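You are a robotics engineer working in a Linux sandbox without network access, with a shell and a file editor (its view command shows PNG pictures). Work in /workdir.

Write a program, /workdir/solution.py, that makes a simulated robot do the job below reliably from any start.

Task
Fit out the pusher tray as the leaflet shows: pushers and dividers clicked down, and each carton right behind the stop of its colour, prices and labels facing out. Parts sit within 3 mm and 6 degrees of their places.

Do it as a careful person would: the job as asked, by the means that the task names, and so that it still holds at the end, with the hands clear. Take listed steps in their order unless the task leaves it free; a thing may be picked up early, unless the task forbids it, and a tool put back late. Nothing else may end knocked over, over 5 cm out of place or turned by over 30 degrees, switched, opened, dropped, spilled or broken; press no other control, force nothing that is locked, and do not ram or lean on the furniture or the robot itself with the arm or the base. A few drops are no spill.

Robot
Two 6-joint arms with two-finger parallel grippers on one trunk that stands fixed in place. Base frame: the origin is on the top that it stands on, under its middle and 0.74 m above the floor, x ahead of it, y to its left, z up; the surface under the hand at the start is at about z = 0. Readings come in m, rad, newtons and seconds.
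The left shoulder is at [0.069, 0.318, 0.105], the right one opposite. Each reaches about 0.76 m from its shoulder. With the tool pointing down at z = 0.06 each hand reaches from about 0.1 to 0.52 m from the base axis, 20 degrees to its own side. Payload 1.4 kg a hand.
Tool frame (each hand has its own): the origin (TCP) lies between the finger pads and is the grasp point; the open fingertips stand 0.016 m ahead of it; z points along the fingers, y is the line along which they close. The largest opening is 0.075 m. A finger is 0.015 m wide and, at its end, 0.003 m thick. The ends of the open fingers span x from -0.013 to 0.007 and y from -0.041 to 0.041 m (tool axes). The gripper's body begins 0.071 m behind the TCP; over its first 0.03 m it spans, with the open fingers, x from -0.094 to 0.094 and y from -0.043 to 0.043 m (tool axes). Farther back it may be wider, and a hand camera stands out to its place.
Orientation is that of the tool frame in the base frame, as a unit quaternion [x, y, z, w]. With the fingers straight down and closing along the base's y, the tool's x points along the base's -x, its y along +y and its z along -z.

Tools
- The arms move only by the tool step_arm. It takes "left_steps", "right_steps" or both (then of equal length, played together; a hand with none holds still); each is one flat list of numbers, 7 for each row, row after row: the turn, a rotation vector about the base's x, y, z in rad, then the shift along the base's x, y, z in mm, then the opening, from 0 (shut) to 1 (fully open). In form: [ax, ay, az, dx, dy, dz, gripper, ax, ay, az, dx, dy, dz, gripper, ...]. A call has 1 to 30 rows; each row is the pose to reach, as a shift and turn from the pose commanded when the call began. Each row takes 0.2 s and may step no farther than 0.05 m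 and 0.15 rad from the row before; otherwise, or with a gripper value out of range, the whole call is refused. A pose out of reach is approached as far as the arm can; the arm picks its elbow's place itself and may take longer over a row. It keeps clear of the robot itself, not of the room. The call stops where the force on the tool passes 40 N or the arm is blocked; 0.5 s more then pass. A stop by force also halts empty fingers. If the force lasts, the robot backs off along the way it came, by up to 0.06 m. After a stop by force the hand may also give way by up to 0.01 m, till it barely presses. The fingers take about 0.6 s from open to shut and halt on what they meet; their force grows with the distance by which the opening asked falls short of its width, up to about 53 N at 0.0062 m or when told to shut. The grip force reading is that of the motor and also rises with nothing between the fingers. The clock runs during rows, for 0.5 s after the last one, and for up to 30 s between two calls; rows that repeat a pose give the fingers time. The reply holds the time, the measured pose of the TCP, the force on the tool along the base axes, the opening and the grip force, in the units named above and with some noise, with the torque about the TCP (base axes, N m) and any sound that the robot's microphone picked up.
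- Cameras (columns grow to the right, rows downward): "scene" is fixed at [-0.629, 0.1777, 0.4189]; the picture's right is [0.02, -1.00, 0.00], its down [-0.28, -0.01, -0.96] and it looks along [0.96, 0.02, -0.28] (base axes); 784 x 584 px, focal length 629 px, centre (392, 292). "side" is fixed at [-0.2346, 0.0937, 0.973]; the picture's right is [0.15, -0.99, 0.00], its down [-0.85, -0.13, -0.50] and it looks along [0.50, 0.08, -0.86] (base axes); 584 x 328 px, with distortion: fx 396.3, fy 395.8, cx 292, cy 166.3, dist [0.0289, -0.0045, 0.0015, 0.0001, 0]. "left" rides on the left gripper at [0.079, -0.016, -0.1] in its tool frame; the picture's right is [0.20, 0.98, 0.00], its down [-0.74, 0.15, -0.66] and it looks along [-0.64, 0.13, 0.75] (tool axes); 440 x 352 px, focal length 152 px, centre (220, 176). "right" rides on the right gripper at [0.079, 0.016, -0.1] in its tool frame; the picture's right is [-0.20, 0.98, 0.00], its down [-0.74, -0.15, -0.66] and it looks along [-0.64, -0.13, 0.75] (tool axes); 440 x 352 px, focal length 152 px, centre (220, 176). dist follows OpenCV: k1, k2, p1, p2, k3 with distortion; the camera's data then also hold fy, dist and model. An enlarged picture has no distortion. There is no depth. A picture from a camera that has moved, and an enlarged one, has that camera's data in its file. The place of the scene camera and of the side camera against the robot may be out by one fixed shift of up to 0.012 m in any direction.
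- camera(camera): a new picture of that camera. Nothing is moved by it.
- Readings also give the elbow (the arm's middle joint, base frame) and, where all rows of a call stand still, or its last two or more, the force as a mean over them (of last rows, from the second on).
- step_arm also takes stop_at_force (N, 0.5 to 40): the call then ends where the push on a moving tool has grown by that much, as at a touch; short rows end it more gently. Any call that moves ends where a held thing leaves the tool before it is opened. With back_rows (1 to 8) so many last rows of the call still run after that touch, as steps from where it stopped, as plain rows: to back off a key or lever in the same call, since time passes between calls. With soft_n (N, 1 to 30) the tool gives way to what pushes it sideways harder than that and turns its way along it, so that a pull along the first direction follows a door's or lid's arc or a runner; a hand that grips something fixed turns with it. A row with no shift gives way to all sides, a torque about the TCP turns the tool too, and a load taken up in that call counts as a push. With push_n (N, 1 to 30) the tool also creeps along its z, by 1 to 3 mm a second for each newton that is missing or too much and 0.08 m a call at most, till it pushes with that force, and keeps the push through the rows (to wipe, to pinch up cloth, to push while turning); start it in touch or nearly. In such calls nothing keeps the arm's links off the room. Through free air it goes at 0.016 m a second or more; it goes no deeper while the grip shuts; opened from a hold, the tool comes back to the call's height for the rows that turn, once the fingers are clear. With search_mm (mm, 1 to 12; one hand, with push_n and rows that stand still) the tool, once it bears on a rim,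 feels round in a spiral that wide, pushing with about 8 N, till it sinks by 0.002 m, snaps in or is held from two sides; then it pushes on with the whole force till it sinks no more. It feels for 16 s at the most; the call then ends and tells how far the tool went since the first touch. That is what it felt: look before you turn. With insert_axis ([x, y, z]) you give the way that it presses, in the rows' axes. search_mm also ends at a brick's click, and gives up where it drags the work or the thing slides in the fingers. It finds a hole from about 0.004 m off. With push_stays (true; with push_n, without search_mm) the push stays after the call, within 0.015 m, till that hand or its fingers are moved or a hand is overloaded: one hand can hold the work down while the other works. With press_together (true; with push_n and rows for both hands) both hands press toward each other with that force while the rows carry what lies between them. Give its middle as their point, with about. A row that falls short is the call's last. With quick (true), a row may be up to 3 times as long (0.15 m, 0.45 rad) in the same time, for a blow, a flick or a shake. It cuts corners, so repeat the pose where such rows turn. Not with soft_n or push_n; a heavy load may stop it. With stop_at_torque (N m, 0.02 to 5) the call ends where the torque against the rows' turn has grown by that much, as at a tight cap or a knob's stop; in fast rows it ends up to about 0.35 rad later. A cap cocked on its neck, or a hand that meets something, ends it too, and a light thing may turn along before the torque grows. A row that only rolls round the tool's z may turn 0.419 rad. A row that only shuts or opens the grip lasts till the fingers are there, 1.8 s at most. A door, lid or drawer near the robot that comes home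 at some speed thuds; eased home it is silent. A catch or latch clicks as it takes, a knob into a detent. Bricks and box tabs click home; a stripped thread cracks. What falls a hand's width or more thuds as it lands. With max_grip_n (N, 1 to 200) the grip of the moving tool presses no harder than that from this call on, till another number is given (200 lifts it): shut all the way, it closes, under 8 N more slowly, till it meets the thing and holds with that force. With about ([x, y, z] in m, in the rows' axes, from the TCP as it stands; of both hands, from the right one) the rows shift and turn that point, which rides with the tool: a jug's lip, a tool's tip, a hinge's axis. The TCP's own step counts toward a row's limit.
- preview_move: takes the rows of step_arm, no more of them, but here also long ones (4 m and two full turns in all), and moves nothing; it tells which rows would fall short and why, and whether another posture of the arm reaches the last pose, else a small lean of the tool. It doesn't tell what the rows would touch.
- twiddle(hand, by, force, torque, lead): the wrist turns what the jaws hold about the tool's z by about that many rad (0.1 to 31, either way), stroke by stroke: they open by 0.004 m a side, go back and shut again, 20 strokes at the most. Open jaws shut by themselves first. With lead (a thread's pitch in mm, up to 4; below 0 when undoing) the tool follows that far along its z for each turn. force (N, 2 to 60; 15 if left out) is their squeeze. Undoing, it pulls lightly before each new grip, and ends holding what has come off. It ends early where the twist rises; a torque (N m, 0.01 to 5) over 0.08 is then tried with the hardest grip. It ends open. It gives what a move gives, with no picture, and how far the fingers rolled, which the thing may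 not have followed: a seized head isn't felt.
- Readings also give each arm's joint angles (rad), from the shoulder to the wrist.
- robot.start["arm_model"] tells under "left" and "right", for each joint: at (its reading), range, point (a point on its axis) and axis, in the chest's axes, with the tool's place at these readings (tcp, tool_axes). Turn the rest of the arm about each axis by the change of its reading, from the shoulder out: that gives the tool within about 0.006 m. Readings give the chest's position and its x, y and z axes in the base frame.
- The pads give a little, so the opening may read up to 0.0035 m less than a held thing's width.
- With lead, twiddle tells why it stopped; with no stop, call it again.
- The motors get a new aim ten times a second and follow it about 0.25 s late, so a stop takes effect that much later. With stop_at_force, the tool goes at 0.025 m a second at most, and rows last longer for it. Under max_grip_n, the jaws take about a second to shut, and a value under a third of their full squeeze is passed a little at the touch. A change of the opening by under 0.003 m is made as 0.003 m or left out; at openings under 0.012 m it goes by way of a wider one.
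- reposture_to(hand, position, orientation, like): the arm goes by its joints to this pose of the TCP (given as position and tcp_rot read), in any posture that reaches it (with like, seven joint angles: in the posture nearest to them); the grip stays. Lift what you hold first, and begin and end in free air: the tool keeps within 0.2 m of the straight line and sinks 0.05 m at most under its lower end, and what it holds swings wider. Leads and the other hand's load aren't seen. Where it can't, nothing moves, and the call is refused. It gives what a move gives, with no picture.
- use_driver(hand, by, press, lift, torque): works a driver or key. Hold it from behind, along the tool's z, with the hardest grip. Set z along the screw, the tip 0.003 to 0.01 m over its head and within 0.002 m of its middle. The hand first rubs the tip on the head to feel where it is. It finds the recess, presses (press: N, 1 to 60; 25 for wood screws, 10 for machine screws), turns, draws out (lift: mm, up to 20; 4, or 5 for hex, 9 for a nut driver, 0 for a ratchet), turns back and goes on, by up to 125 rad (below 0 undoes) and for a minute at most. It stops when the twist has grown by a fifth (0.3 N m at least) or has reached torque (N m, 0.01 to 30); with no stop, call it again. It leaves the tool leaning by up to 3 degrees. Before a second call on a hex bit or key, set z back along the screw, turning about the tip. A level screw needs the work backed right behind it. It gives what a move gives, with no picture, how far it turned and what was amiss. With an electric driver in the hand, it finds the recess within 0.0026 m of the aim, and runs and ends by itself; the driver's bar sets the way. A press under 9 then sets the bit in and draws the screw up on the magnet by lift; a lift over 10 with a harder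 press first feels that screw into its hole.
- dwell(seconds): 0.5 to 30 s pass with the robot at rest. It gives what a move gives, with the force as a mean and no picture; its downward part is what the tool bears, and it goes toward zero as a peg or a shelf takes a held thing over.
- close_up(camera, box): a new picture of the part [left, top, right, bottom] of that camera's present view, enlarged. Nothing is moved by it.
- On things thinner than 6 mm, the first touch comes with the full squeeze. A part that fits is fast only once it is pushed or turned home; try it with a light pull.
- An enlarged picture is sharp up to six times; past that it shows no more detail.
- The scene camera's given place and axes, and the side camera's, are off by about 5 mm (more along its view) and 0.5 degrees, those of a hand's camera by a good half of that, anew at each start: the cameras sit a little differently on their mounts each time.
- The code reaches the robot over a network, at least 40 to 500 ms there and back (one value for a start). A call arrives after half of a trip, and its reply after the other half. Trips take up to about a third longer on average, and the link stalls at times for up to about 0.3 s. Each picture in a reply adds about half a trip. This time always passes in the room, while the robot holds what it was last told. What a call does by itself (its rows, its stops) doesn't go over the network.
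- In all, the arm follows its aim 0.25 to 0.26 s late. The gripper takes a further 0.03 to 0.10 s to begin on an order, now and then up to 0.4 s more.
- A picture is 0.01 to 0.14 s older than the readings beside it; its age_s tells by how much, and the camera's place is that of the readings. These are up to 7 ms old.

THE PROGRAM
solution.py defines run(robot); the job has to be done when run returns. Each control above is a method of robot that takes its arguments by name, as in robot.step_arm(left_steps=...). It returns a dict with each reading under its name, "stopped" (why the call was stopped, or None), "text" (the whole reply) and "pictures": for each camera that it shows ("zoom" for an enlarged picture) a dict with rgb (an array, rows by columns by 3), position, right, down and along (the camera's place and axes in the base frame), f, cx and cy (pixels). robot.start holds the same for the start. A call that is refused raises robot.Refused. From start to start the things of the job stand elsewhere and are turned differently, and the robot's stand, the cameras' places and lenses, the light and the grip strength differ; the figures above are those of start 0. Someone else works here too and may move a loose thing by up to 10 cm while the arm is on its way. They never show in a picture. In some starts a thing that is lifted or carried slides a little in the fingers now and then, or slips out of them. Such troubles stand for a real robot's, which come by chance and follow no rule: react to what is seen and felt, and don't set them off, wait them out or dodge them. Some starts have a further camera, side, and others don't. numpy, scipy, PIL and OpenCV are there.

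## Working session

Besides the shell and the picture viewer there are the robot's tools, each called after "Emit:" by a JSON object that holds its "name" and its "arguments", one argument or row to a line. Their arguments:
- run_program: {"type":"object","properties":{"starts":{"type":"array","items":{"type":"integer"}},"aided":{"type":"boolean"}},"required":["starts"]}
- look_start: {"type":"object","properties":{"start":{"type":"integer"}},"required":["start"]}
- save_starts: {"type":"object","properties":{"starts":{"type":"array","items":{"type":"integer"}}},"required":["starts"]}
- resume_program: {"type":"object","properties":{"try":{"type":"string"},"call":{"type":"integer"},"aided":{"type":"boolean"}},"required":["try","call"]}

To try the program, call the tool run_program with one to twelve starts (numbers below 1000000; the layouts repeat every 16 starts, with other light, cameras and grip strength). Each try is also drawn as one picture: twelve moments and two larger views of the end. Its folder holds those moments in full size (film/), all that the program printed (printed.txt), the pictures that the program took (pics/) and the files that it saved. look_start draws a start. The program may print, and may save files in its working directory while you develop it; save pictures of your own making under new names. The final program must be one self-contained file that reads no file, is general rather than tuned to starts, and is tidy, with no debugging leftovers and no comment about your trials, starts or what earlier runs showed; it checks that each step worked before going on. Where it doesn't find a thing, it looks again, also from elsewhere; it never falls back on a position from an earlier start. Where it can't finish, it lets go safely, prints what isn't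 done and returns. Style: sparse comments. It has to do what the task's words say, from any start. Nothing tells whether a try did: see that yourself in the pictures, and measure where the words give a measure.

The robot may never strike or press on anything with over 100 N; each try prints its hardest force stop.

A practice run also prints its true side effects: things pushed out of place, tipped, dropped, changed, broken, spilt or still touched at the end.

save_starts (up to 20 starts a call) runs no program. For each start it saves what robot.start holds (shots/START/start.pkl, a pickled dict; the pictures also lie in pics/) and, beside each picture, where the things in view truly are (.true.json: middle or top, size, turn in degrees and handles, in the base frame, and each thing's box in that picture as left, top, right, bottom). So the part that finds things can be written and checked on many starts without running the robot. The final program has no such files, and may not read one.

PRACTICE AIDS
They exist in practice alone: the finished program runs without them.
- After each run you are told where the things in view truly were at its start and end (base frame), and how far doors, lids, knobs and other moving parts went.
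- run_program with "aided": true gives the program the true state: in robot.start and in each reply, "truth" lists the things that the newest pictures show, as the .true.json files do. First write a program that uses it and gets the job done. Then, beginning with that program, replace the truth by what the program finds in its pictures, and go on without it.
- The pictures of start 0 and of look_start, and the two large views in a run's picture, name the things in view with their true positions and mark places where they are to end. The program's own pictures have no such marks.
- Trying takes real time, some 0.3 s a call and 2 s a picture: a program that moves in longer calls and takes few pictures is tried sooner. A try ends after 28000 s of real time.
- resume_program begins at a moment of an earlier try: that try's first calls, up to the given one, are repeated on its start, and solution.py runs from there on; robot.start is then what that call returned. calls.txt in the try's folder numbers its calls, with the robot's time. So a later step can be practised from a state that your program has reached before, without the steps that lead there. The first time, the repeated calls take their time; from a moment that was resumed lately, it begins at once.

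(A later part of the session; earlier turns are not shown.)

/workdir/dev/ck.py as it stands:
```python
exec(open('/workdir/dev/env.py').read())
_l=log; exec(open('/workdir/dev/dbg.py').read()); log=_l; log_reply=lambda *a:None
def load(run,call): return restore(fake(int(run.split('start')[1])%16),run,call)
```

```bash
cd /workdir; cat src/14_robot.py src/20_arm.py src/47_find.py src/45_shot.py
```

```text
def finger_shape(s):
    def slab(z0, x0, y0, z1, x1, y1):
        return Solid([(x, s * y, z) for z, xs, ys in ((z0, x0, y0), (z1, x1, y1)) for x in (xs, 7) for y in (0, ys)])
    return Shape([slab(16, -11, 3, -10, -30, 6), slab(-10, -30, 6, -52, -80, 23), slab(-48, -100, 24, -72, -100, 24)], 0.007)


def fingers(T, gap):
    return [(shifted(T, T[..., :3, 1] * np.expand_dims(s * gap / 2, -1)), FINGERS[s]) for s in (-1, 1)]


FINGERS = {s: finger_shape(s) for s in (-1, 1)}
PALM = Shape([box(-92, 14, -44, 44, -100, -60), box(-78, -10, -34, 34, -170, -100)], 0.016)
CAMERA = Shape([box(-16, 22, -19, 19, -24, 12), box(-95, -16, -20, 20, -34, -6)], 0.012)
LINKS = [Shape([box(-33, 33, -38, 38, -35, 200), box(-36, 36, -50, 50, 200, 300)], 0.03),
         Shape([box(-95, 35, -50, 50, -35, 55), box(-92, -28, -36, 36, 55, 278)], 0.03),
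         Shape([box(-92, 35, -38, 38, -32, 108)], 0.025)]
ARM_FOOT = Shape([prism(48, 0, 70), box(-42, 42, -104, 104, 0, 6)])
MAST = [(np.eye(4), Shape([prism(56, 0, 42), prism(46, 42, 90)])),
        (shift(z=0.09) @ turn(y=-0.37), Shape([prism(32, 0, 720)]))]


# ---------------------------------------------------------------- arms

SHOULDER, UPPER, FORE, WRIST, BEND = (0.02, 0.1052), 0.264, 0.2522, 0.074, 0.2403
TOOL = np.array([0.044, 0.0, 0.1663])
LOW = np.array([-2.57, -1.5, 0.1, -1.535, 0.1, -2.06])
HIGH = np.array([2.57, 2.0, 3.0, 1.535, 3.04, 2.06])
STICTION = np.array([0.7, 1.1, 1.3, -1.5, 1.2, 1.1]) * DEG
STIFFNESS = np.array([80, 80, 80, 10, 10, 10])
SHAKE = (1, 1, -1, -1)
OPEN = 0.075


def spin(axis, a):
    R = np.zeros(np.shape(a) + (3, 3))
    i, j = (axis + 1) % 3, (axis + 2) % 3
    R[..., axis, axis] = 1
    R[..., i, i] = R[..., j, j] = np.cos(a)
    R[..., j, i] = np.sin(a)
    R[..., i, j] = -R[..., j, i]
    return R


def forward(q):
    """Poses of the upper arm, the forearm, the wrist and the tool over the arm's foot."""
    lean = np.cumsum(q[..., 1:4], -1)
    spans = np.stack([np.sin(lean - (0, BEND, 0)), np.cos(lean - (0, BEND, 0))], -1) * [[UPPER], [FORE], [WRIST]]
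    r, z = np.moveaxis(np.cumsum(np.concatenate([0 * spans[..., :1, :] + SHOULDER, spans], -2), -2), -1, 0)
    T = np.zeros(q.shape[:-1] + (4, 4, 4))
    T[..., :3, :3, :3] = spin(2, q[..., :1]) @ spin(1, lean)
    T[..., 3, :3, :3] = T[..., 2, :3, :3] @ spin(0, q[..., 4] - PI / 2) @ spin(2, q[..., 5])
    T[..., 3] = np.stack([r * np.cos(q[..., :1]), r * np.sin(q[..., :1]), z, 1 + 0 * z], -1)
    T[..., 3, :3, 3] += T[..., 3, :3, :3] @ TOOL
    return np.moveaxis(T, -3, 0)


def backward(T, foot):
    """Joint angles for tool poses; out of reach the elbow comes out straight."""
    w = T[..., :3, 3] - TOOL[0] * T[..., :3, 0] - TOOL[2] * T[..., :3, 2] - foot
    heading = np.arctan2(w[..., 1], w[..., 0])
    c, s = np.cos(heading), np.sin(heading)
    across = [c * T[..., 1, i] - s * T[..., 0, i] for i in range(3)]
    lean = np.arctan2(c * T[..., 0, 2] + s * T[..., 1, 2], T[..., 2, 2]) % (2 * PI)
    r = np.hypot(w[..., 0], w[..., 1]) - SHOULDER[0] - WRIST * np.sin(lean)
    z = w[..., 2] - SHOULDER[1] - WRIST * np.cos(lean)
    elbow = np.arccos(((r * r + z * z - UPPER ** 2 - FORE ** 2) / (2 * UPPER * FORE)).clip(-1, 1))
    shoulder = np.arctan2(r, z) - np.arctan2(FORE * np.sin(elbow), UPPER + FORE * np.cos(elbow))
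    return np.stack([heading, shoulder, elbow + BEND, lean - shoulder - elbow - BEND,
                     np.arccos(across[2].clip(-1, 1)), np.arctan2(across[0], across[1])], -1)


def slack(q):
    """How far the joints are from their limits and from a straight elbow."""
    return np.minimum(np.minimum(q - LOW, HIGH - q).min(-1), 0.5 * (q[..., 2] - BEND - 0.3))


def camera_pose(data):
    R = np.array([data['right'], data['down'], data['along']], float).T
    return frame(data['position'], Rotation.from_matrix(R).as_matrix())


class Arm:
    """One arm. Joint angles are as the motors read them; poses are true ones, as far as the trim knows.

    The trim holds six joint offsets, four sags, the camera's offset and the foot's shift."""

    def __init__(self, robot, side):
        self.robot, self.side = robot, side
        self.foot = np.array([0.06, 0.3 if side == 'left' else -0.3, 0.0])
        self.trim, self.tables = np.zeros(19), []
        self.opening, self.squeeze, self.load, self.heard = OPEN, 200, None, set()
        self.read(robot.start)
        self.aim = self.q
        self.mount = inv(self.tool()) @ camera_pose(robot.start['pictures'][side])

    def read(self, reply):
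        R = Rotation.from_quat(reply[self.side + '_tcp_rot']).as_matrix()
        self.q = backward(frame(reply[self.side + '_position'], R), self.foot)
        self.gap = reply[self.side + '_finger_gap']
        self.force = np.array(reply[self.side + '_contact_force'])

    def error(self, q, trim):
        lean = np.sin(np.cumsum(q[..., 1:4], -1) - (0, BEND, 0)) * (0.5, 0.3, 0.12)
        weight = np.concatenate([0 * q[..., :1], np.cumsum(lean[..., ::-1], -1)[..., ::-1],
                                 -0.1 * np.cos(q[..., 4:5]), 0 * q[..., :1]], -1)
        return trim[:6] + weight * np.r_[0, trim[6:10], 0]

    def chain(self, q, trim=None):
        trim = self.trim if trim is None else trim
        return frame(self.foot + trim[16:]) @ forward(q + self.error(q, trim))

    def tool(self, q=None):
        return self.chain(self.q if q is None else q)[3]

    def camera(self, q, trim=None):
        trim = self.trim if trim is None else trim
        return self.chain(q, trim)[3] @ self.mount @ nudge(trim[10:16])

    def hand(self, T, gap):
        return fingers(T, gap) + [(T, PALM), (T @ frame(self.mount[:3, 3]), CAMERA)]

    def body(self, q, gap):
        """The arm as [(pose, shape)]: the hand's four pieces, then the links."""
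        *links, T = self.chain(q)
        return self.hand(T, gap) + list(zip(links, LINKS))

    def joints(self, T):
        q = backward(T, self.foot + self.trim[16:])
        return q - self.error(q - self.trim[:6], self.trim)

    def leaning(self, T, pivot):
        """Joint angles for tool poses, tilted outward about the pivot as far as the wrist needs."""
        for _ in range(4):
            q = self.joints(T)
            excess = np.maximum(q[..., 3] - 1.47, 0.2 * (BEND + 0.5 - q[..., 2]))
            tilt = np.zeros(T.shape) + np.eye(4)
            tilt[..., :3, :3] = spin(2, q[..., 0]) @ spin(1, -excess.clip(0, 0.12)) @ spin(2, -q[..., 0])
            T = shifted(tilt @ shifted(T, -pivot), pivot)
        return self.joints(T)

    def give(self, force, point=(0, 0, 0)):
        """How far a force on a point of the tool bends each joint."""
        P = carried(self.tool(self.q + 1e-4 * np.eye(6)), np.array([point]))[:, 0]
        return (P - place(self.tool(), point)) @ force / 1e-4 / STIFFNESS

    def send(self, path, opening=None, squeeze=None):
        """Plays joint angles as rows, one each unless that is too long."""
        self.opening = self.opening if opening is None else opening
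        options = {} if squeeze in (None, self.squeeze) else {'max_grip_n': squeeze}
        self.squeeze = squeeze or self.squeeze
        path = [self.aim, *np.clip(path, LOW, HIGH)]
        path = [q for start, end in zip(path, path[1:]) for q in self.steps(end, start, 0.047)]
        for i in range(0, len(path), 30):
            A, *poses = forward(np.array([self.aim, *path[i:i + 30]]))[3]
            rows = [np.r_[rotv(T[:3, :3] @ A[:3, :3].T), (T - A)[:3, 3] / MM, self.opening / OPEN] for T in poses]
            reply = self.robot.step_arm(**{self.side + '_steps': np.ravel(rows).tolist()}, **options)
            self.read(reply)
            self.heard.update(re.findall(r'\b(?:snap|click|pop)\b', reply['text']))
            short = reply['stopped'] or 'out of reach' in reply['text']
            self.aim = self.q - self.give(self.force) if short else path[i:i + 30][-1]
            log_reply(self, reply)  #D
            if short:
                raise Trouble(f'the {self.side} arm did not get to the end of its move')

    @property
    def snapped(self):
        return bool(self.heard - {'pop'})

    def steps(self, q, start=None, stride=0.04):
        """Joint angles from the aim to q, finely enough for rows."""
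        start = self.aim if start is None else start
        T = forward(np.linspace(start, q, 9))[3]
        n = 8 * max(max(np.divide(apart(A, B), (stride, 3 * stride))) for A, B in zip(T, T[1:]))
        return list(np.linspace(start, q, int(n) + 2)[1:])

    def move(self, waypoints, opening=None):
        path = [self.aim]
        for q in waypoints:
            path += self.steps(q, path[-1]) + [q]
        self.send(path[1:], opening)

    def relax(self):
        """Takes the strain off the joints."""
        for _ in range(3):
            self.send([*np.linspace(self.aim, self.q, 5)[1:], self.q])
            if np.linalg.norm(self.force) < 10:
                break
            self.aim = self.q - self.give(self.force)

    def part(self, opening):
        self.relax()
        self.send([self.aim] * 4, opening)

    def holds(self, grasp):
        return max(grasp.width - 6 * MM, 0.9 * MM) < self.gap < grasp.width + 6 * MM

    def miss(self, T):
        """How far the load, or else the tool, is from where a tool pose would have it. Height counts for less."""
        P = place(self.load.grip, self.load.shape.corners) if self.load else np.zeros((1, 3))
        return np.linalg.norm((place(T, P) - place(self.tool(), P)) * (1, 1, 0.4), axis=1).max()

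    def settle(self, T, within=1.2 * MM, tries=3):
        """Comes to rest at a pose nearby, in free air. A dying shake frees the joints from their friction."""
        q = self.joints(T)
        if slack(q) < -0.03:
            raise Trouble(f'the {self.side} arm is at the end of its range')
        shake = np.outer(np.linspace(1.5, 0.6, 22) * np.resize(SHAKE, 22), STICTION)
        for _ in range(tries):
            self.send([*self.steps(q, stride=0.02), *q + shake, q, q])
            self.aim = (self.aim + self.q) / 2
            if self.miss(T) < within:
                break
        log('   settle', _, offset(T, self.tool()) * U, '%.1f' % (self.miss(T) * 1e3))  #D

    def creep(self, T, lead=0.0, stride=0.0015):
        """Goes straight and slowly to a pose, shaking the joints that have to move; lead is added to their aim."""
        A, B = self.tool(self.aim), self.tool(self.joints(T) + lead)
        n = int(max(np.divide(apart(A, B), (stride, 5 * stride)))) + 4
        path = self.joints(np.array([blend(A, B, t) for t in np.linspace(0, 1, n)]))
        way = np.tanh((path[-1] - path[0]) / (0.3 * DEG))
        shake = np.outer(np.resize(SHAKE, n)[::-1], np.abs(way) * STICTION * np.sign(way @ STICTION))
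        self.send([*path + shake + 0.3 * way * np.abs(STICTION), path[-1], path[-1]])

    def creep_to(self, T, within=3 * MM):
        """Creeps, and once or twice more for what the arm has lagged."""
        lead = 0.0
        for _ in range(3):
            self.creep(T, lead)
            lead += 0.6 * (self.joints(T) - self.q)
            log('   creep', (self.tool() - T)[:3, 3] * 1e3, offset(T, self.tool())[3:] / DEG, 'lag', (self.tool() - self.tool(self.aim))[:3, 3] * 1e3, self.force)  #D
            if apart(T, self.tool())[0] < within:
                return
            if apart(self.tool(self.aim), self.tool())[0] > 0.013:
                break
        if apart(T, self.tool())[0] > 0.007:
            raise Trouble(f'something is in the way of the {self.side} hand')

    def bear(self, point, most):
        """Presses down at a point ever harder, until something snaps or the force is reached, and eases off.

        Each joint is aimed beyond its place by just what the force bends it, so that the hand stays as it is."""
        start, give = self.q, self.give(UP, place(inv(self.tool()), point))
        with suppress(Trouble):
            for push in np.arange(9, most + 9, 4.5):
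                self.send([*np.linspace(self.aim, start - push * give, 4)[1:], start - push * give])
                log('   bear', push, (self.tool() - self.tool(start))[:3, 3] * 1e3, (self.q - start) / DEG, self.force, self.heard)  #D
                if self.snapped or np.linalg.norm(self.force) > most - 3:
                    break
        self.relax()


class Evidence:
    """What the shots say fills each cell over the table, leaving out what known things explain."""

    CELL = np.array([0.005, 0.005, 0.008])

    def __init__(self, shots, known, area):
        low, high = area.min(0)[:2] - 0.14, area.max(0)[:2] + 0.14
        self.origin = np.r_[low, 0.004]
        self.size = np.r_[np.ceil((high - low) / self.CELL[:2]), 13].astype(int)
        self.P = P = np.float32(self.origin) + np.indices(self.size, np.float32).reshape(3, -1).T * np.float32(self.CELL)
        self.inside = (cKDTree(area[:, :2]).query(P[::13, :2])[0] < 0.075).reshape(self.size[:2])
        self.votes = np.zeros((len(STUFF), len(P)), np.float32)
        for shot in shots:
            C, scene = shot.C, known + shot.robot()
            X = place(np.float32(inv(C)), P)
            far = np.linalg.norm(X, axis=1)
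            left = (far < 0.65) & (C[2, 3] - P[:, 2] > 0.33 * far)
            for pic in shot.pictures[::-1]:
                i = np.flatnonzero(left)
                i = i[pic.shows(X[i], 1)]
                left[i] = False
                grid = np.stack(np.meshgrid(*(np.arange(2, n, 4) for n in pic.size)), -1)
                depth, rgb = cast(scene, C[:3, 3], pic.ray(grid.reshape(-1, 2)) @ C[:3, :3].T)
                depth = cv2.erode(depth.reshape(grid.shape[:2]), np.ones((3, 3)))
                expected = cv2.dilate(classify(rgb).reshape(depth.shape), np.ones((3, 3)))
                u, v = pic.pixel(X[i]).astype(int).T
                stuff, cell = pic.stuff[v, u], (v // 4, u // 4)
                bare = (stuff == STUFF['table']) | (stuff == STUFF['dark']) & (stuff == expected[cell])
                new = (far[i] < depth[cell] + 0.005) & (bare | (stuff != expected[cell]))
                stuff[bare] = STUFF['table']
                self.votes[stuff[new], i[new]] += np.minimum(1, pic.f / far[i[new]] / 900)
        for T, shape in known:
            self.explain(T, shape)

    def explain(self, T, shape):
        corners, votes = place(T, shape.corners), self.votes[:STUFF['red']] if shape in (TRAY, HOLDER) else self.votes
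        near = np.flatnonzero(((self.P > corners.min(0) - 0.02) & (self.P < corners.max(0) + 0.02)).all(1))
        for i in np.array_split(near, len(near) // 5000 + 1):
            votes[:, i[shape.distance(place(inv(T), self.P[i])) < min(0.002 + 0.04 * shape.radius, 0.015)]] = 0

    def field(self, kind):
        E = (self.votes[kind.stuff].sum(0) - 1.5 * self.votes[STUFF['table']]) / (self.votes.sum(0) + 0.3)
        return E.reshape(self.size)

    def support(self, E, kind, poses):
        """How well the shape in these poses matches a field."""
        on, off = (E[(*np.moveaxis(np.round((carried(poses, P[:150]) - self.origin) / self.CELL).astype(int)
                                   .clip(0, self.size - 1), -1, 0),)] for P in kind.probes)
        return on.mean(-1) - np.maximum(1.1 * off, 0.15 * off).mean(-1) + 40 * lowest([(poses, kind.shape)]).clip(None, 0)

    def askew(self, kind, count):
        """The best poses at any height and slant, as of a thing that has fallen on others."""
        E, rng, found = self.field(kind), np.random.default_rng(count), []
        for T in [T for level in (0, 2, 4, 7) for T in self.guesses(kind, 5, level=level)]:
            middle, mean, spread = place(T, kind.shape.middle), np.zeros(6), np.r_[[0.01] * 3, 0.3, 0.3, 0.15]
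            for _ in range(8):
                D = rng.normal(mean, spread, (300, 6))
                X = np.tile(T, (len(D), 1, 1))
                X[:, :3] = Rotation.from_rotvec(D[:, 3:]).as_matrix() @ shifted(T, -middle)[:3]
                X = shifted(X, middle + D[:, :3])
                score = self.support(E, kind, X)
                best = D[np.argsort(-score)[:30]]
                mean, spread = best.mean(0), 1.15 * best.std(0)
            found.append((score.max(), X[score.argmax()]))
        return [T for _, T in sorted(found, key=lambda f: -f[0])[:count]]

    def guesses(self, kind, count, yaws=np.arange(0, 360, 5) * DEG, level=0):
        """The poses of rest, so many cells over the table, in which the kind's shape matches the cells best."""
        pad = int(kind.shape.radius / self.CELL[0]) + 6
        E = np.pad(self.field(kind)[..., level:], ((pad, pad), (pad, pad), (0, level)))
        strides, found = np.array(E.strides) // E.itemsize, []
        for R, on, off in kind.templates:
            layer = int(on[np.linalg.norm(on[:, :2], axis=1).argmin(), 2] / self.CELL[2])
            cells = np.argwhere(cv2.dilate(E[..., layer].copy(), np.ones((3, 3))) * np.pad(self.inside, pad) > 0.2)
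            for yaw in yaws if len(cells) else []:
                a, b = (np.take(E, (cells @ strides[:2])[:, None] + (np.round(
                    (place(turn(z=yaw), P) - (0, 0, 0.004)) / self.CELL).astype(int) @ strides)) for P in (on, off))
                score = a.mean(1) - np.maximum(1.1 * b, 0.15 * b).mean(1)
                for k in np.argsort(-score)[:150]:
                    if score[k] > 0:
                        found.append((score[k], *self.origin[:2] + (cells[k] - pad) * self.CELL[:2], yaw, R))
        guesses, places = [], []
        for score, x, y, yaw, R in sorted(found, key=lambda f: -f[0])[:5000]:
            T = flat(x, y, yaw, level * self.CELL[2]) @ R
            near = [S for S, at in zip(guesses, places) if np.hypot(x - at[0], y - at[1]) < 0.07]
            if len(near) < 4 and all(kind.distance(T, S) > 0.014 + 0.05 * kind.shape.radius for S in near):
                guesses.append(T)
                places.append((x, y))
                if len(guesses) == count:
                    break
        return guesses


class Match:
    """A guess of where a thing rests, fitted to the shots that show it best. One that is askew may rise and tilt."""

    def __init__(self, kind, T, shots, others, reach=8, most=4):
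        shape = kind.shape
        P = place(T, shape.points[::len(shape.points) // 50 + 1])
        worth = [np.minimum(shot.detail(P, others)[2], 1200).mean() for shot in shots]
        shots = [shots[i] for i in np.argsort(worth)[::-1][:most] if worth[i] > max(60, 0.4 * max(worth))]
        views = [[v for v in shot.views(others) if v[0].shows(place(inv(v[1]), P)).any()] for shot in shots]
        level, across = kind.at_rest(T), 1.5 * reach * MM
        up, tilt = (1.2 * MM, 0.4 * DEG) if level else (across, 0.02 * reach)
        prior = belief(T, across, up, tilt, across / shape.radius)
        T = Fit([v for some in views for v in some], shape, T, prior, np.geomspace(reach, 2, 5), 11).T
        prior = belief(T, 2.5 * MM, 2 * MM, 0.5 * DEG, 1 * DEG)
        self.fits = {shot: Fit(some, shape, T, prior, (3, 2, 1.3, 0.8)) for shot, some in zip(shots, views)}
        self.kind, self.T = kind, kind.settled(T) if level or kind.at_rest(T, 4 * MM) else T
        self.seen = sum(fit.seen for fit in self.fits.values())
        self.score = sum(fit.hits for fit in self.fits.values()) / max(self.seen + 10, 90)


def facing(kind, T, shots, others):
    """The flip of a pose that fits the print on the thing best, and by how much."""
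    P, normals, printed = kind.marks
    merit = np.array([-6.0 * ((T @ F)[2, 2] < -0.5) for F in kind.flips])
    for shot in shots:
        if np.linalg.norm(shot.C[:3, 3] - T[:3, 3]) < 0.45 and shot.wide.shows(place(inv(shot.C), T[:3, 3])):
            for k, F in enumerate(kind.flips):
                X = place(T @ F, P)
                slant = (unit(shot.C[:3, 3] - X) * (normals @ (T @ F)[:3, :3].T)).sum(1)
                best, uv, fine = shot.detail(X, others)
                weight = (fine * slant / 300 - 0.4).clip(0, 1)
                i = np.flatnonzero(weight)
                stuff = np.array([pic.stuff for pic in shot.pictures])[(best[i], *uv[i].astype(int).T[::-1])]
                merit[k] -= 0.2 * weight[i] @ np.where(stuff == STUFF['wood'], 0.5, (stuff != kind.stuff[0]) != printed[i])
    order = np.argsort(-merit)
    return kind.flips[order[0]], merit[order[0]] - merit[order[1]]


# ---------------------------------------------------------------- looking

class Shot:
    """The pictures that a hand camera took from one place."""

    def __init__(self, arm, other, data):
        self.arm, self.q = arm, backward(camera_pose(data) @ inv(arm.mount), arm.foot)
        self.postures = [(arm, self.q, arm.gap), (other, other.q, other.gap)]
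        self.effect = effect(lambda trim: arm.camera(self.q, trim), arm.trim)
        arm.tables.append(table_colour(data['rgb']))
        self.wide = Picture(data, np.median(arm.tables[:30], axis=0))
        self.pictures, self.correction = [self.wide], np.eye(4)

    @property
    def C(self):
        return self.correction @ self.arm.camera(self.q)

    def robot(self):
        return MAST + [piece for arm, q, gap in self.postures
                       for piece in arm.body(q, gap) + [(frame(arm.foot), ARM_FOOT)]]

    def views(self, others):
        C, others = self.C, others + self.robot()
        return [(pic, C, others) for pic in self.pictures]

    def detail(self, P, scene):
        """For each point the picture that shows it best, its place there and the pixels to a metre (0 if hidden)."""
        C = self.C
        X = place(inv(C), P)
        far = np.linalg.norm(X, axis=1)
        f = np.array([pic.f * pic.shows(X) for pic in self.pictures])
        best, fine = f.argmax(0), f.max(0) / far
        i = np.flatnonzero(fine)
        fine[i] *= cast(scene + self.robot(), C[:3, 3], unit(P[i] - C[:3, 3]))[0] > far[i] - 4 * MM
        return best, np.array([pic.pixel(X) for pic in self.pictures])[best, np.arange(len(P))], fine

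    def enlarge(self, middle, size):
        corner = np.clip(middle - size / 2, 0, self.wide.size - size)
        reply = self.arm.robot.close_up(camera=self.arm.side, box=np.r_[corner, corner + size].astype(int).tolist())
        self.pictures.append(Picture(reply['pictures']['zoom'], self.wide.table))

    def enlarge_on(self, P):
        X = place(inv(self.C), P)
        uv = self.wide.pixel(X[self.wide.shows(X)])
        if len(uv):
            share = max(((np.ptp(uv, axis=0) + 30) / self.wide.size).max(), 0.17)
            if share < 0.75:
                self.enlarge((uv.min(0) + uv.max(0)) / 2, share * self.wide.size)


def lookouts(arm):
    """Postures with the camera looking down from above all that stands on the table."""
    Q = np.random.default_rng(0).uniform((-2.4, -0.9, 0.7, 0.7, 1.0, -1.9), (2.7, 0.9, 2.4, 1.45, 2.14, 1.9), (9000, 6))
    hand = arm.hand(arm.tool(Q), OPEN)
    return Q[(lowest(hand) > 0.13) & (hand[0][0][:, 2, 2] < -0.55)]


def sharpness(C, P):
    """How well cameras at C would show the points, from 0 to 1, if nothing stood between."""
    X = carried(inv(C), P)
    far = np.linalg.norm(X, axis=-1)
    u, v = X[..., 0] / X[..., 2], X[..., 1] / X[..., 2]
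    inside = (X[..., 2] > 0) & (np.abs(u) < 1.25) & (v > -1.05) & (v < -0.12)
    steep = (C[..., 2, 3:] - P[:, 2]) / far
    return inside * np.minimum(1, 0.3 / far) ** 2 * ((steep - 0.35) / 0.3).clip(0, 1)
```

```bash
cd /workdir; cat dev/dbg.py; cat dev/r0.py; cat dev/rep.py; for s in 49 50 51 53 54 55 56 58 63; do echo == $s; grep -c . runs/027_start$s/log.txt; grep TROUBLE runs/027_start$s/log.txt | cut -c1-110; done
```

```text
import pickle, time, os, json
np.set_printoptions(linewidth=200, suppress=True, precision=1)
U = np.array([1e3] * 3 + [1 / DEG] * 3)
T0 = time.time(); CALLS = [0]; TROUBLES = [0]; MAXTROUBLE = 99; STOP = [lambda job: False]
class Halt(Exception): pass
def log(*a):
    with open('log.txt', 'a') as f: print('%4d c%d' % (time.time() - T0, CALLS[0]), *a, file=f)
def log_reply(arm, reply):
    with open('rec.txt', 'a') as f: print(CALLS[0], int(arm.side == 'left'), *np.round(np.r_[arm.aim, arm.q, arm.force, reply[arm.side + '_wrist_torque']], 5), file=f)
    extra = ' '.join(l for l in reply['text'].split('\n') if not l.startswith(tuple(k for k in reply if k != 'text') + ('chest', 'left_', 'right_')))
    if reply['stopped'] or extra.strip() or 'short' in reply['text'] or 'reach' in reply['text']: log('   reply', arm.side, arm.force, reply['stopped'], extra[:400], ' '.join(l for l in reply['text'].split('\n') if 'reach' in l)[:300])
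def show(steps):
    return ' '.join('%s[%s w%.0f t%.0f]%s'%(a.side[0],','.join('%.0f'%v for v in g.G[:3,3]*1e3),g.width*1e3,np.arccos(-g.G[2,2])/DEG,h if isinstance(h,str) else '') for a,g,X,h in steps)
def keep(name, shot, fit):
    os.makedirs('fits', exist_ok=True); ims = []
    for p in [p for s in (shot if isinstance(shot, list) else [shot]) for p in s.pictures]:
        im = cv2.resize(p.rgb.clip(0, 255).astype('u1'), (550, 440), interpolation=cv2.INTER_CUBIC); k = 550 / p.size[0]
        for e in fit.edges:
            if e.pic is p:
                for u, d, w, sc in zip(e.found - e.miss[:, None] * e.normal, e.miss, e.clear, e.scale):
                    cv2.circle(im, tuple(np.round((u * k - .5) * 8).astype(int)), 9, (0, 255, 0) if abs(d) < np.hypot(.8, .00035 * sc) and w > 0 else (255, 0, 0), -1, cv2.LINE_AA, 3)
        ims.append(im)
    if ims: cv2.imwrite('fits/%04d_%s%d.jpg' % (CALLS[0], name, len(os.listdir('fits'))), np.hstack(ims)[..., ::-1])
def halt(job):
    TROUBLES[0] += 1
    if TROUBLES[0] > MAXTROUBLE: raise Halt()
class Counted:
    def __init__(s, r): s.r, s.start, s.Refused = r, r.start, r.Refused
    def __getattr__(s, n):
        def f(**k):
            CALLS[0] += 1; o = getattr(s.r, n)(**k)
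            if n == 'camera' and o.get('truth'):
                with open('truth.jsonl', 'a') as g: print(json.dumps([CALLS[0], [{a: b for a, b in t.items() if a in ('name', 'centre', 'yaw', 'tilt')} for t in o['truth']]]), file=g)
            return o
        return f
def singles(robot):
    D = {k: v for k, v in globals().items() if isinstance(v, (type, Kind, Shape)) and getattr(v, '__module__', '') == Kind.__module__}
    for c in LANES: D.update({'sk' + c: STOP_KINDS[c], 'ck' + c: CARTON_KINDS[c], 's' + c: STOPS[c], 'c' + c: CARTONS[c]})
    for i, st in enumerate(STAGES):
        for j, s in enumerate(st): D['seat%d%d' % (i, j)] = s
    D['robot'] = robot; return D
def dump(obj, robot, f):
    ids = {id(v): k for k, v in singles(robot).items()}
    class P(pickle.Pickler):
        def persistent_id(s, o): return 'none' if isinstance(o, Picture) else ids.get(id(o))
    P(open(f, 'wb')).dump(obj)
def undump(f, robot):
    D = {**singles(robot), 'none': None}
    class Q(pickle.Unpickler):
        def persistent_load(s, k): return D[k]
    return Q(open(f, 'rb')).load()
def checkpoint(job):
    os.makedirs('ck', exist_ok=True); L, job.lookouts = job.lookouts, None
    dump(job, job.robot, 'ck/%d.pkl' % CALLS[0]); job.lookouts = L; log('CK')
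    if STOP[0](job): raise Halt()
def restore(robot, run, call):
    import glob
    job = undump(glob.glob('/workdir/runs/%s*/ck/%d.pkl' % (run, call))[0], robot); job.lookouts = {a: lookouts(a) for a in job.arms}; CALLS[0] = call; return job
DROPS = {}
def dropping(thing, when):
    todo = DROPS.get(int(os.getcwd().split('start')[-1].split('_')[0]), []) if 'start' in os.getcwd() else []
    for d in todo:
        if d[0] in thing.name and d[1] == when:
            todo.remove(d); return True
def drop(arm):
    log('DROP', arm.load.name, arm.load.T[:3, 3] * 1e3); arm.send([arm.aim] * 4, arm.load.grasp.opening); raise Trouble('dropped on purpose')
_pick, _fit = Hands.pick, Fitting.run
def pick2(s, thing, arm, *a):
    _pick(s, thing, arm, *a)
    if dropping(thing, 'lift'): drop(arm)
def fit2(s):
    if dropping(s.thing, 'seat'):
        s.hands.descend(s.arm, shift(0.012, 0.01, 0.07) @ s.over(s.seat.entry[-1])); drop(s.arm)
    _fit(s)
Hands.pick, Fitting.run = pick2, fit2
def run(robot):
    robot = Counted(robot)
    job = restore(robot, *RESUME) if RESUME else Job(robot)
    try:
        job.work()
        job.finish()
    except Halt: print('halted')
    import resource; log('END', resource.getrusage(resource.RUSAGE_SELF).ru_maxrss // 1024, 'MB', '%.0f s cpu' % time.process_time())
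exec(open('/workdir/dev/ck.py').read())
import json
from PIL import Image
def picmap(run):
    d=f'/workdir/runs/{run}'
    calls=[int(l.split()[0]) for l in open(d+'/calls.txt') if l.split()[-1] in('camera','close_up')]
    files=sorted((f for f in os.listdir(d+'/pics') if f.endswith('png')),key=lambda f:int(f.split('_')[0]))
    files=files[len(files)-len(calls):]
    return {c:d+'/pics/'+f for c,f in zip(calls,files)}
def picdata(f):
    j=json.load(open(f[:-3]+'json')); j['rgb']=np.array(Image.open(f).convert('RGB')); return j
def shots_of(job,run,a,b,gap=None):
    M=picmap(run); rec=np.loadtxt(f'/workdir/runs/{run}/rec.txt'); out=[]
    for c,f in M.items():
        if a<=c<=b:
            if 'zoom' in f:
                if out: out[-1].pictures.append(Picture(picdata(f),out[-1].wide.table))
            else:
                for arm in job.arms:
                    r=rec[(rec[:,0]<c)&(rec[:,1]==(arm.side=='left'))]
                    if len(r): arm.q=r[-1,8:14]
                    if gap: arm.gap=gap
                arm=job.arms['right' in f]; s=Shot(arm,job.other(arm),picdata(f)); s.call=c; out.append(s)
    return out
== 49
248
 835 c329 TROUBLE dropped on purpose
1080 c417 TROUBLE no way was found to fit the next part
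1121 c433 TROUBLE no way was found to fit the next part
1170 c449 TROUBLE no way was found to fit the next part
1215 c465 TROUBLE no way was found to fit the next part
== 50
730
 611 c279 TROUBLE the pusher is not where it was
1354 c541 TROUBLE something is in the way of the left hand
1635 c627 TROUBLE the divider does not go in
1907 c726 TROUBLE dropped on purpose
2523 c1054 TROUBLE the red stop is not where it was
2688 c1126 TROUBLE dropped on purpose
== 51
427
 378 c172 TROUBLE dropped on purpose
 974 c436 TROUBLE the right arm did not get to the end of its move
1007 c447 TROUBLE the right arm did not get to the end of its move
1331 c507 TROUBLE the pusher does not go in
1658 c570 TROUBLE the pusher does not go in
2012 c638 TROUBLE the pusher does not go in
2351 c705 TROUBLE the pusher does not go in
2749 c773 TROUBLE the pusher does not go in
3066 c836 TROUBLE the pusher does not go in
3397 c902 TROUBLE the pusher does not go in
== 53
415
1266 c602 TROUBLE something is in the way of the left hand
2803 c1445 TROUBLE the right arm did not get to the end of its move
3508 c1844 TROUBLE the left arm did not get to the end of its move
4247 c2251 TROUBLE no free way for the left arm
4253 c2252 TROUBLE no free way for the left arm
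4261 c2253 TROUBLE no free way for the left arm
4269 c2254 TROUBLE no free way for the left arm
4276 c2255 TROUBLE no free way for the left arm
4283 c2256 TROUBLE no free way for the left arm
4291 c2257 TROUBLE no free way for the left arm
== 54
292
 799 c344 TROUBLE dropped on purpose
 841 c370 TROUBLE dropped on purpose
 994 c418 TROUBLE the right hand did not get hold of the divider
1052 c436 TROUBLE the right hand did not get hold of the divider
1109 c449 TROUBLE something is in the way of the right hand
1177 c466 TROUBLE the right hand did not get hold of the divider
1242 c483 TROUBLE the right hand did not get hold of the divider
1300 c500 TROUBLE the right hand did not get hold of the divider
1354 c515 TROUBLE the right hand did not get hold of the divider
1407 c531 TROUBLE the right hand did not get hold of the divider
== 55
593
1119 c494 TROUBLE dropped on purpose
1150 c511 TROUBLE the blue stop is not where it was
1977 c869 TROUBLE the green stop does not sit right
2091 c944 TROUBLE no way was found to fit the next part
2427 c1163 TROUBLE no way was found to fit the next part
2551 c1246 TROUBLE no way was found to fit the next part
2944 c1469 TROUBLE no way was found to fit the next part
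== 56
627
 735 c324 TROUBLE dropped on purpose
1254 c532 TROUBLE the green stop is not where it was
1919 c822 TROUBLE something is in the way of the left hand
1983 c845 TROUBLE something is in the way of the left hand
2054 c867 TROUBLE something is in the way of the left hand
2123 c889 TROUBLE something is in the way of the left hand
2202 c913 TROUBLE something is in the way of the left hand
2261 c934 TROUBLE something is in the way of the left hand
2332 c956 TROUBLE something is in the way of the left hand
2397 c977 TROUBLE something is in the way of the left hand
== 58
125
 359 c152 TROUBLE no free way for the right arm
 783 c360 TROUBLE no free way for the right arm
 788 c362 TROUBLE no free way for the right arm
 792 c363 TROUBLE no free way for the right arm
 799 c364 TROUBLE no free way for the right arm
 805 c365 TROUBLE no free way for the right arm
 811 c366 TROUBLE no free way for the right arm
 817 c367 TROUBLE no free way for the right arm
 823 c368 TROUBLE no free way for the right arm
 830 c369 TROUBLE no free way for the right arm
== 63
479
 522 c237 TROUBLE the left arm did not get to the end of its move
1158 c484 TROUBLE something is in the way of the left hand
1781 c711 TROUBLE something is in the way of the left hand
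1797 c720 TROUBLE something is in the way of the left hand
1803 c725 TROUBLE the green stop is not where it was
1846 c754 TROUBLE the green stop is not where it was
1890 c783 TROUBLE the green stop is not where it was
1930 c812 TROUBLE the green stop is not where it was
1972 c841 TROUBLE the green stop is not where it was
2016 c870 TROUBLE the green stop is not where it was
```

```bash
cd /workdir; tail -42 runs/027_start58/log.txt | cut -c1-200; ls runs/027_start58 runs/027_start58/ck; cat dev/ck.py
```

```text
 739 c340    bear 18.0 [ 2.3  0.1 -2.4] [-0.1  0.1  0.1 -0.8 -0.5  0. ] [-0.6  0.2 12.4] set()
 741 c341    bear 22.5 [ 2.6  0.2 -2.9] [-0.2  0.2  0.1 -0.9 -0.6 -0. ] [-1.5  0.  16.7] set()
 742 c342    bear 27.0 [ 2.8  0.3 -3.9] [-0.2  0.4  0.1 -0.9 -0.7 -0. ] [ 0.1  0.3 22. ] {'snap'}
 748 c345 CK
 749 c345 STEP pusher [-169.8 -112.9    0. ] 2.0 r[0,69,27 w25 t30] 0
 761 c351    confirm pusher 0.74 132 [-2.3  0.5  5.5  0.2  0.4 -1. ]
 761 c351    review red carton 0.42 52 9.7
 761 c351    review blue carton 0.04 21 7.5
 765 c352    settle 0 [ 1.2 -0.6  0.4 -0.2  0.3  0. ] 1.1
 769 c353    creep [ 1.8 -4.  -5. ] [-0.8  0.9  0.1] lag [ 1.8 -4.  -5. ] [-0.9  0.6  0.4]
 770 c354    creep [-1.   1.3  3.4] [ 0.2 -0.7 -0.1] lag [-0.  -1.   0.3] [-1.1  0.3  0.5]
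 771 c355    creep [-0.7  0.6  1.5] [ 0.1 -0.3 -0. ] lag [-0.3 -0.9  0.5] [-1.   0.5  0.1]
 773 c356    shut gap 25.0 [-0.1  0.  -0.5]
 782 c360    grip 0.60 54 [-0.8 -1.  -0.  -0.   0.7 -0.1] gap 25.0
 782 c360 CK
 782 c360 STEP pusher held 0.6 r[-1,68,29 w25 t29] 0
 783 c360 TROUBLE no free way for the right arm
 783 c360 CK
 787 c362 STEP pusher held 2.6 r[-1,68,29 w25 t29] 0
 788 c362 TROUBLE no free way for the right arm
 788 c362 CK
 791 c363 STEP pusher held 4.6 r[-1,68,29 w25 t29] 0
 792 c363 TROUBLE no free way for the right arm
 792 c363 CK
 797 c364 STEP pusher held 6.6 r[-1,68,29 w25 t29] 0
 799 c364 TROUBLE no free way for the right arm
 799 c364 CK
 804 c365 STEP pusher held 8.6 r[-1,68,29 w25 t29] 0
 805 c365 TROUBLE no free way for the right arm
 805 c365 CK
 810 c366 STEP pusher held 10.6 r[-1,68,29 w25 t29] 0
 811 c366 TROUBLE no free way for the right arm
 811 c366 CK
 816 c367 STEP pusher held 12.6 r[-1,68,29 w25 t29] 0
 817 c367 TROUBLE no free way for the right arm
 817 c367 CK
 822 c368 STEP pusher held 14.6 r[-1,68,29 w25 t29] 0
 823 c368 TROUBLE no free way for the right arm
 823 c368 CK
 828 c369 STEP pusher held 16.6 r[-1,68,29 w25 t29] 0
 830 c369 TROUBLE no free way for the right arm
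 830 c369 END 330 MB 92 s cpu
runs/027_start58:
calls.txt
ck
film
film.png
fits
log.txt
pics
printed.txt
rec.txt
solution.py
truth.jsonl

runs/027_start58/ck:
0.pkl
152.pkl
299.pkl
315.pkl
330.pkl
345.pkl
360.pkl
362.pkl
363.pkl
364.pkl
365.pkl
366.pkl
367.pkl
368.pkl
exec(open('/workdir/dev/env.py').read())
_l=log; exec(open('/workdir/dev/dbg.py').read()); log=_l; log_reply=lambda *a:None
def load(run,call): return restore(fake(int(run.split('start')[1])%16),run,call)
```

```bash
cd /workdir; sed -n 1,83p runs/027_start58/log.txt | cut -c1-160
```

```text
   0 c0 CK
   8 c4 tray? left 0 (np.float64(0.39), 87, array([275.9, 162.2, -15.2]))
  13 c6 tray? left -0.8 (np.float64(0.74), 193, array([252. , 118.7,  -1.8]))
  22 c10 tray left 0.83 456 [-0.  -2.8 -1.4 -1.3  1.6  0.2]
  27 c13 tray left 0.83 415 [-3.7 -6.7 -0.9 -0.1 -0.5  0.3]
  32 c16 tray left 0.77 348 [-7.2  4.9  0.1  1.5  1.8  0.4]
  37 c19 tray left 0.7 440 [ 1.5 -1.1 -2.6  0.1 -0.4 -0.1]
  41 c22 tray left 0.72 288 [ 2.8 -5.7 -3.7 -0.5  0.5  0.3]
  50 c26 tray left 0.7 387 [-0.4  2.4  2.3  0.1 -0.5 -0.1]
  65 c32 tray right 0.79 390 [  2.  -10.4   8.   -2.4  -0.7  -1.8]
  70 c35 tray right 0.81 473 [-8.2  3.1  6.1 -0.6  1.  -0.6]
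  78 c39 tray right 0.72 447 [ 0.1 -0.8  3.2  0.2  0.5  0.3]
  81 c42 tray right 0.63 406 [-0.6  2.  -1.9 -0.3 -0.3 -0.1]
  90 c46 tray right 0.8 387 [ 1.9  1.3 -4.2  0.1 -0.4 -0.1]
  93 c49 tray right 0.72 354 [ 1.   1.7 -4.7  0.2  0.3  0.2]
 250 c137 find 0 leaflet ('0.62', 318, array([495.5, -27.4,   0. ]), array([0., 0., 1.]))
 257 c137 find 0 stop holder ('0.48', 812, array([397.8, 380.3,   0. ]), array([0., 0., 1.]))
 262 c137 find 0 red carton ('0.42', 188, array([-109.9,  -22. ,    0. ]), array([0., 0., 1.]))
 263 c137 find 0 green carton ('0.72', 223, array([ 32. , 137.3,   0. ]), array([0., 0., 1.]))
 266 c137 find 0 blue carton ('0.56', 161, array([  12.7, -123.6,    0. ]), array([0., 0., 1.]))
 269 c137 find 0 red stop ('0.05', 194, array([317.6, 302.3,   2. ]), array([-0.,  1., -0.]))
 271 c137 find 0 green stop ('0.22', 236, array([423.5, 467.9,   2. ]), array([-0.,  1.,  0.]))
 275 c137 find 0 blue stop ('0.27', 212, array([374.6, 396.7,   2. ]), array([0., 1., 0.]))
 281 c137 find 0 pusher ('0.69', 442, array([138.4, -19. ,   0. ]), array([0., 0., 1.]))
 288 c137 find 0 pusher ('0.74', 454, array([314.3, -18.4,   0. ]), array([0., 0., 1.]))
 296 c137 find 0 pusher ('0.41', 441, array([-168.5, -111.1,    0. ]), array([0., 0., 1.]))
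 297 c137 find 0 divider ('0.72', 417, array([545.2, 309.3,   0. ]), array([0., 0., 1.]))
 300 c137 find 0 divider ('0.68', 424, array([359.6, 196.9,   0. ]), array([0., 0., 1.]))
 303 c137 find 0 divider ('0.61', 369, array([474.2, 235.5,   0. ]), array([0., 0., 1.]))
 304 c137 find 0 divider ('0.70', 377, array([445.6, 214.9,   0. ]), array([0., 0., 1.]))
 334 c143 find 1 stop holder ('0.55', 470, array([396. , 379.9,   0. ]), array([0., 0., 1.]))
 356 c152 find 1 red carton ('0.71', 200, array([-115. ,   -7.6,   -0. ]), array([0., 0., 1.]))
 357 c152 find 1 red stop ('0.58', 137, array([351.9, 316. ,  12. ]), array([0., 0., 1.]))
 359 c152 TROUBLE no free way for the right arm
 359 c152 CK
 371 c156 tray? left 0 (np.float64(0.85), 97, array([242.8, 118.8,  -2.4]))
 382 c161 tray left 0.83 468 [-1.9  2.4 -0.1 -0.  -0.2  0.1]
 388 c164 tray left 0.83 421 [ 0.8 -0.1 -0.4 -0.1 -0.9  0.3]
 394 c167 tray left 0.76 346 [-0.7 -0.8 -0.6 -0.  -0.1  0. ]
 398 c170 tray left 0.7 409 [ 0.8  0.4  1.   0.1 -0.6 -0.1]
 404 c173 tray left 0.74 407 [ 1.   2.3 -0.1  0.2 -0.7 -0.2]
 409 c176 tray left 0.78 360 [-0.4 -1.   0.2 -0.  -0.   0.1]
 420 c180 tray right 0.77 409 [ 0.3 -1.   0.3 -0.3 -0.3  0.3]
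 425 c183 tray right 0.79 454 [-1.  -0.1  1.8 -0.6  0.  -0.2]
 433 c187 tray right 0.7 421 [ 1.1 -1.6  1.  -0.   0.   0.3]
 437 c190 tray right 0.63 405 [ 0.2 -0.7  0.1 -0.5  0.1 -0. ]
 446 c194 tray right 0.79 385 [ 0.8  0.1 -2.4 -0.3 -0.2 -0. ]
 450 c197 tray right 0.82 412 [-2.6  2.   1.2 -0.5  0.1 -0.2]
 596 c285 find 0 green stop ('0.37', 160, array([439.9, 442.9,  12. ]), array([0., 0., 1.]))
 597 c285 find 0 blue stop ('0.61', 160, array([394.8, 378.1,  12. ]), array([0., 0., 1.]))
 599 c285 find 0 pusher ('0.55', 417, array([-175.7, -111. ,    0. ]), array([0., 0., 1.]))
 616 c291 find 1 green stop ('0.52', 143, array([437.4, 442.3,  12. ]), array([0., 0., 1.]))
 635 c299 find 1 pusher ('0.47', 389, array([-170. , -112.8,    0. ]), array([0., 0., 1.]))
 635 c299 refine green stop [0.3 0.  0.  0.  0.  0.3] 13.7
 636 c299 refine blue stop [ 0.1 -0.1  0.   0.   0.   0. ] 14.8
 636 c299 refine pusher [-0.1  0.2  0.   0.   0.   0. ] 9
 636 c299 CK
 636 c299 CK
 637 c299 STEP pusher [313.1 -18.7   0. ] 0.8 l[0,63,28 w25 t15] 0
 654 c306    confirm pusher 0.79 162 [-1.1 -0.7  5.4  1.2  0.6 -0.3]
 654 c306    review pusher 0.42 61 5.4
 658 c307    settle 0 [-0.3 -0.2  0.6  0.2 -0.1 -0.1] 0.5
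 662 c308    creep [-2.4  3.1 -1. ] [ 0.3  0.1 -0.1] lag [-2.4  3.1 -1.1] [-0.4  1.2  0. ]
 663 c309    creep [ 2.1 -4.9  5.8] [-1.1 -0.5  0.3] lag [ 0.6 -3.1  5.1] [-0.3  1.7  0.4]
 665 c310    creep [-1.9  2.4 -2. ] [ 0.3  0.1 -0.1] lag [-2.1  1.3  0.8] [-0.8  0.9  0.5]
 667 c311    shut gap 25.3 [-1.4  1.1  0.5]
 678 c315    grip 0.75 217 [-1.4  1.   0.9  0.6  0.8 -0.9] gap 25.3
 678 c315 CK
 678 c315 STEP pusher held 1.0 l[-1,64,25 w25 t14] 0
 688 c319    tray left 0.91 158 [-0.2 -0.4  1.6  0.2 -0.1  0.2]
 688 c319    grip 0.79 211 [-0.4  0.2  0.6 -0.3  0.5 -0.5] gap 25.2
 696 c320    settle 0 [ 2.  -0.8  2.8  0.1  0.6  0.1] 2.2
 697 c322    tray left 0.91 150 [ 2.  -0.5  1.9  0.2 -0.2 -0.2]
 697 c322    grip 0.80 219 [-0.2  0.1  0.4  0.   0.4  0. ] gap 25.2
 704 c323    settle 0 [ 0.3 -0.   0.8 -0.   0.2 -0. ] 0.4
 709 c324    lower -0.001 [-1.   0.9  2.1] [-0.2 -0.2  0.4] [-1.6  1.3 -0.2] set()
 711 c325    bear 9.0 [-0.5  0.3 -0.5] [ 0.   0.1 -0.   0.2  0.1  0.1] [0.5 0.7 6.1] set()
 721 c330 CK
 727 c335    tray left 0.80 378 [ 1.6 -1.3  1.1  0.  -0.6  0. ]
 727 c335    seated? pusher 0.71 0.71 240 [ 0.4  0.3  2.2 -1.   0.2  0. ]
 731 c336    settle 0 [-0.1 -0.7  0.9 -0.4  0.   0.1] 0.8
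 736 c338    bear 9.0 [ 1.8  0.2 -1.3] [ 0.   0.1  0.  -0.5 -0.3 -0.1] [-0.6 -0.2  5.2] set()
 737 c339    bear 13.5 [ 2.5  0.6 -2. ] [-0.   0.1  0.1 -0.7 -0.5  0. ] [-0.5  0.1  8.6] set()
```

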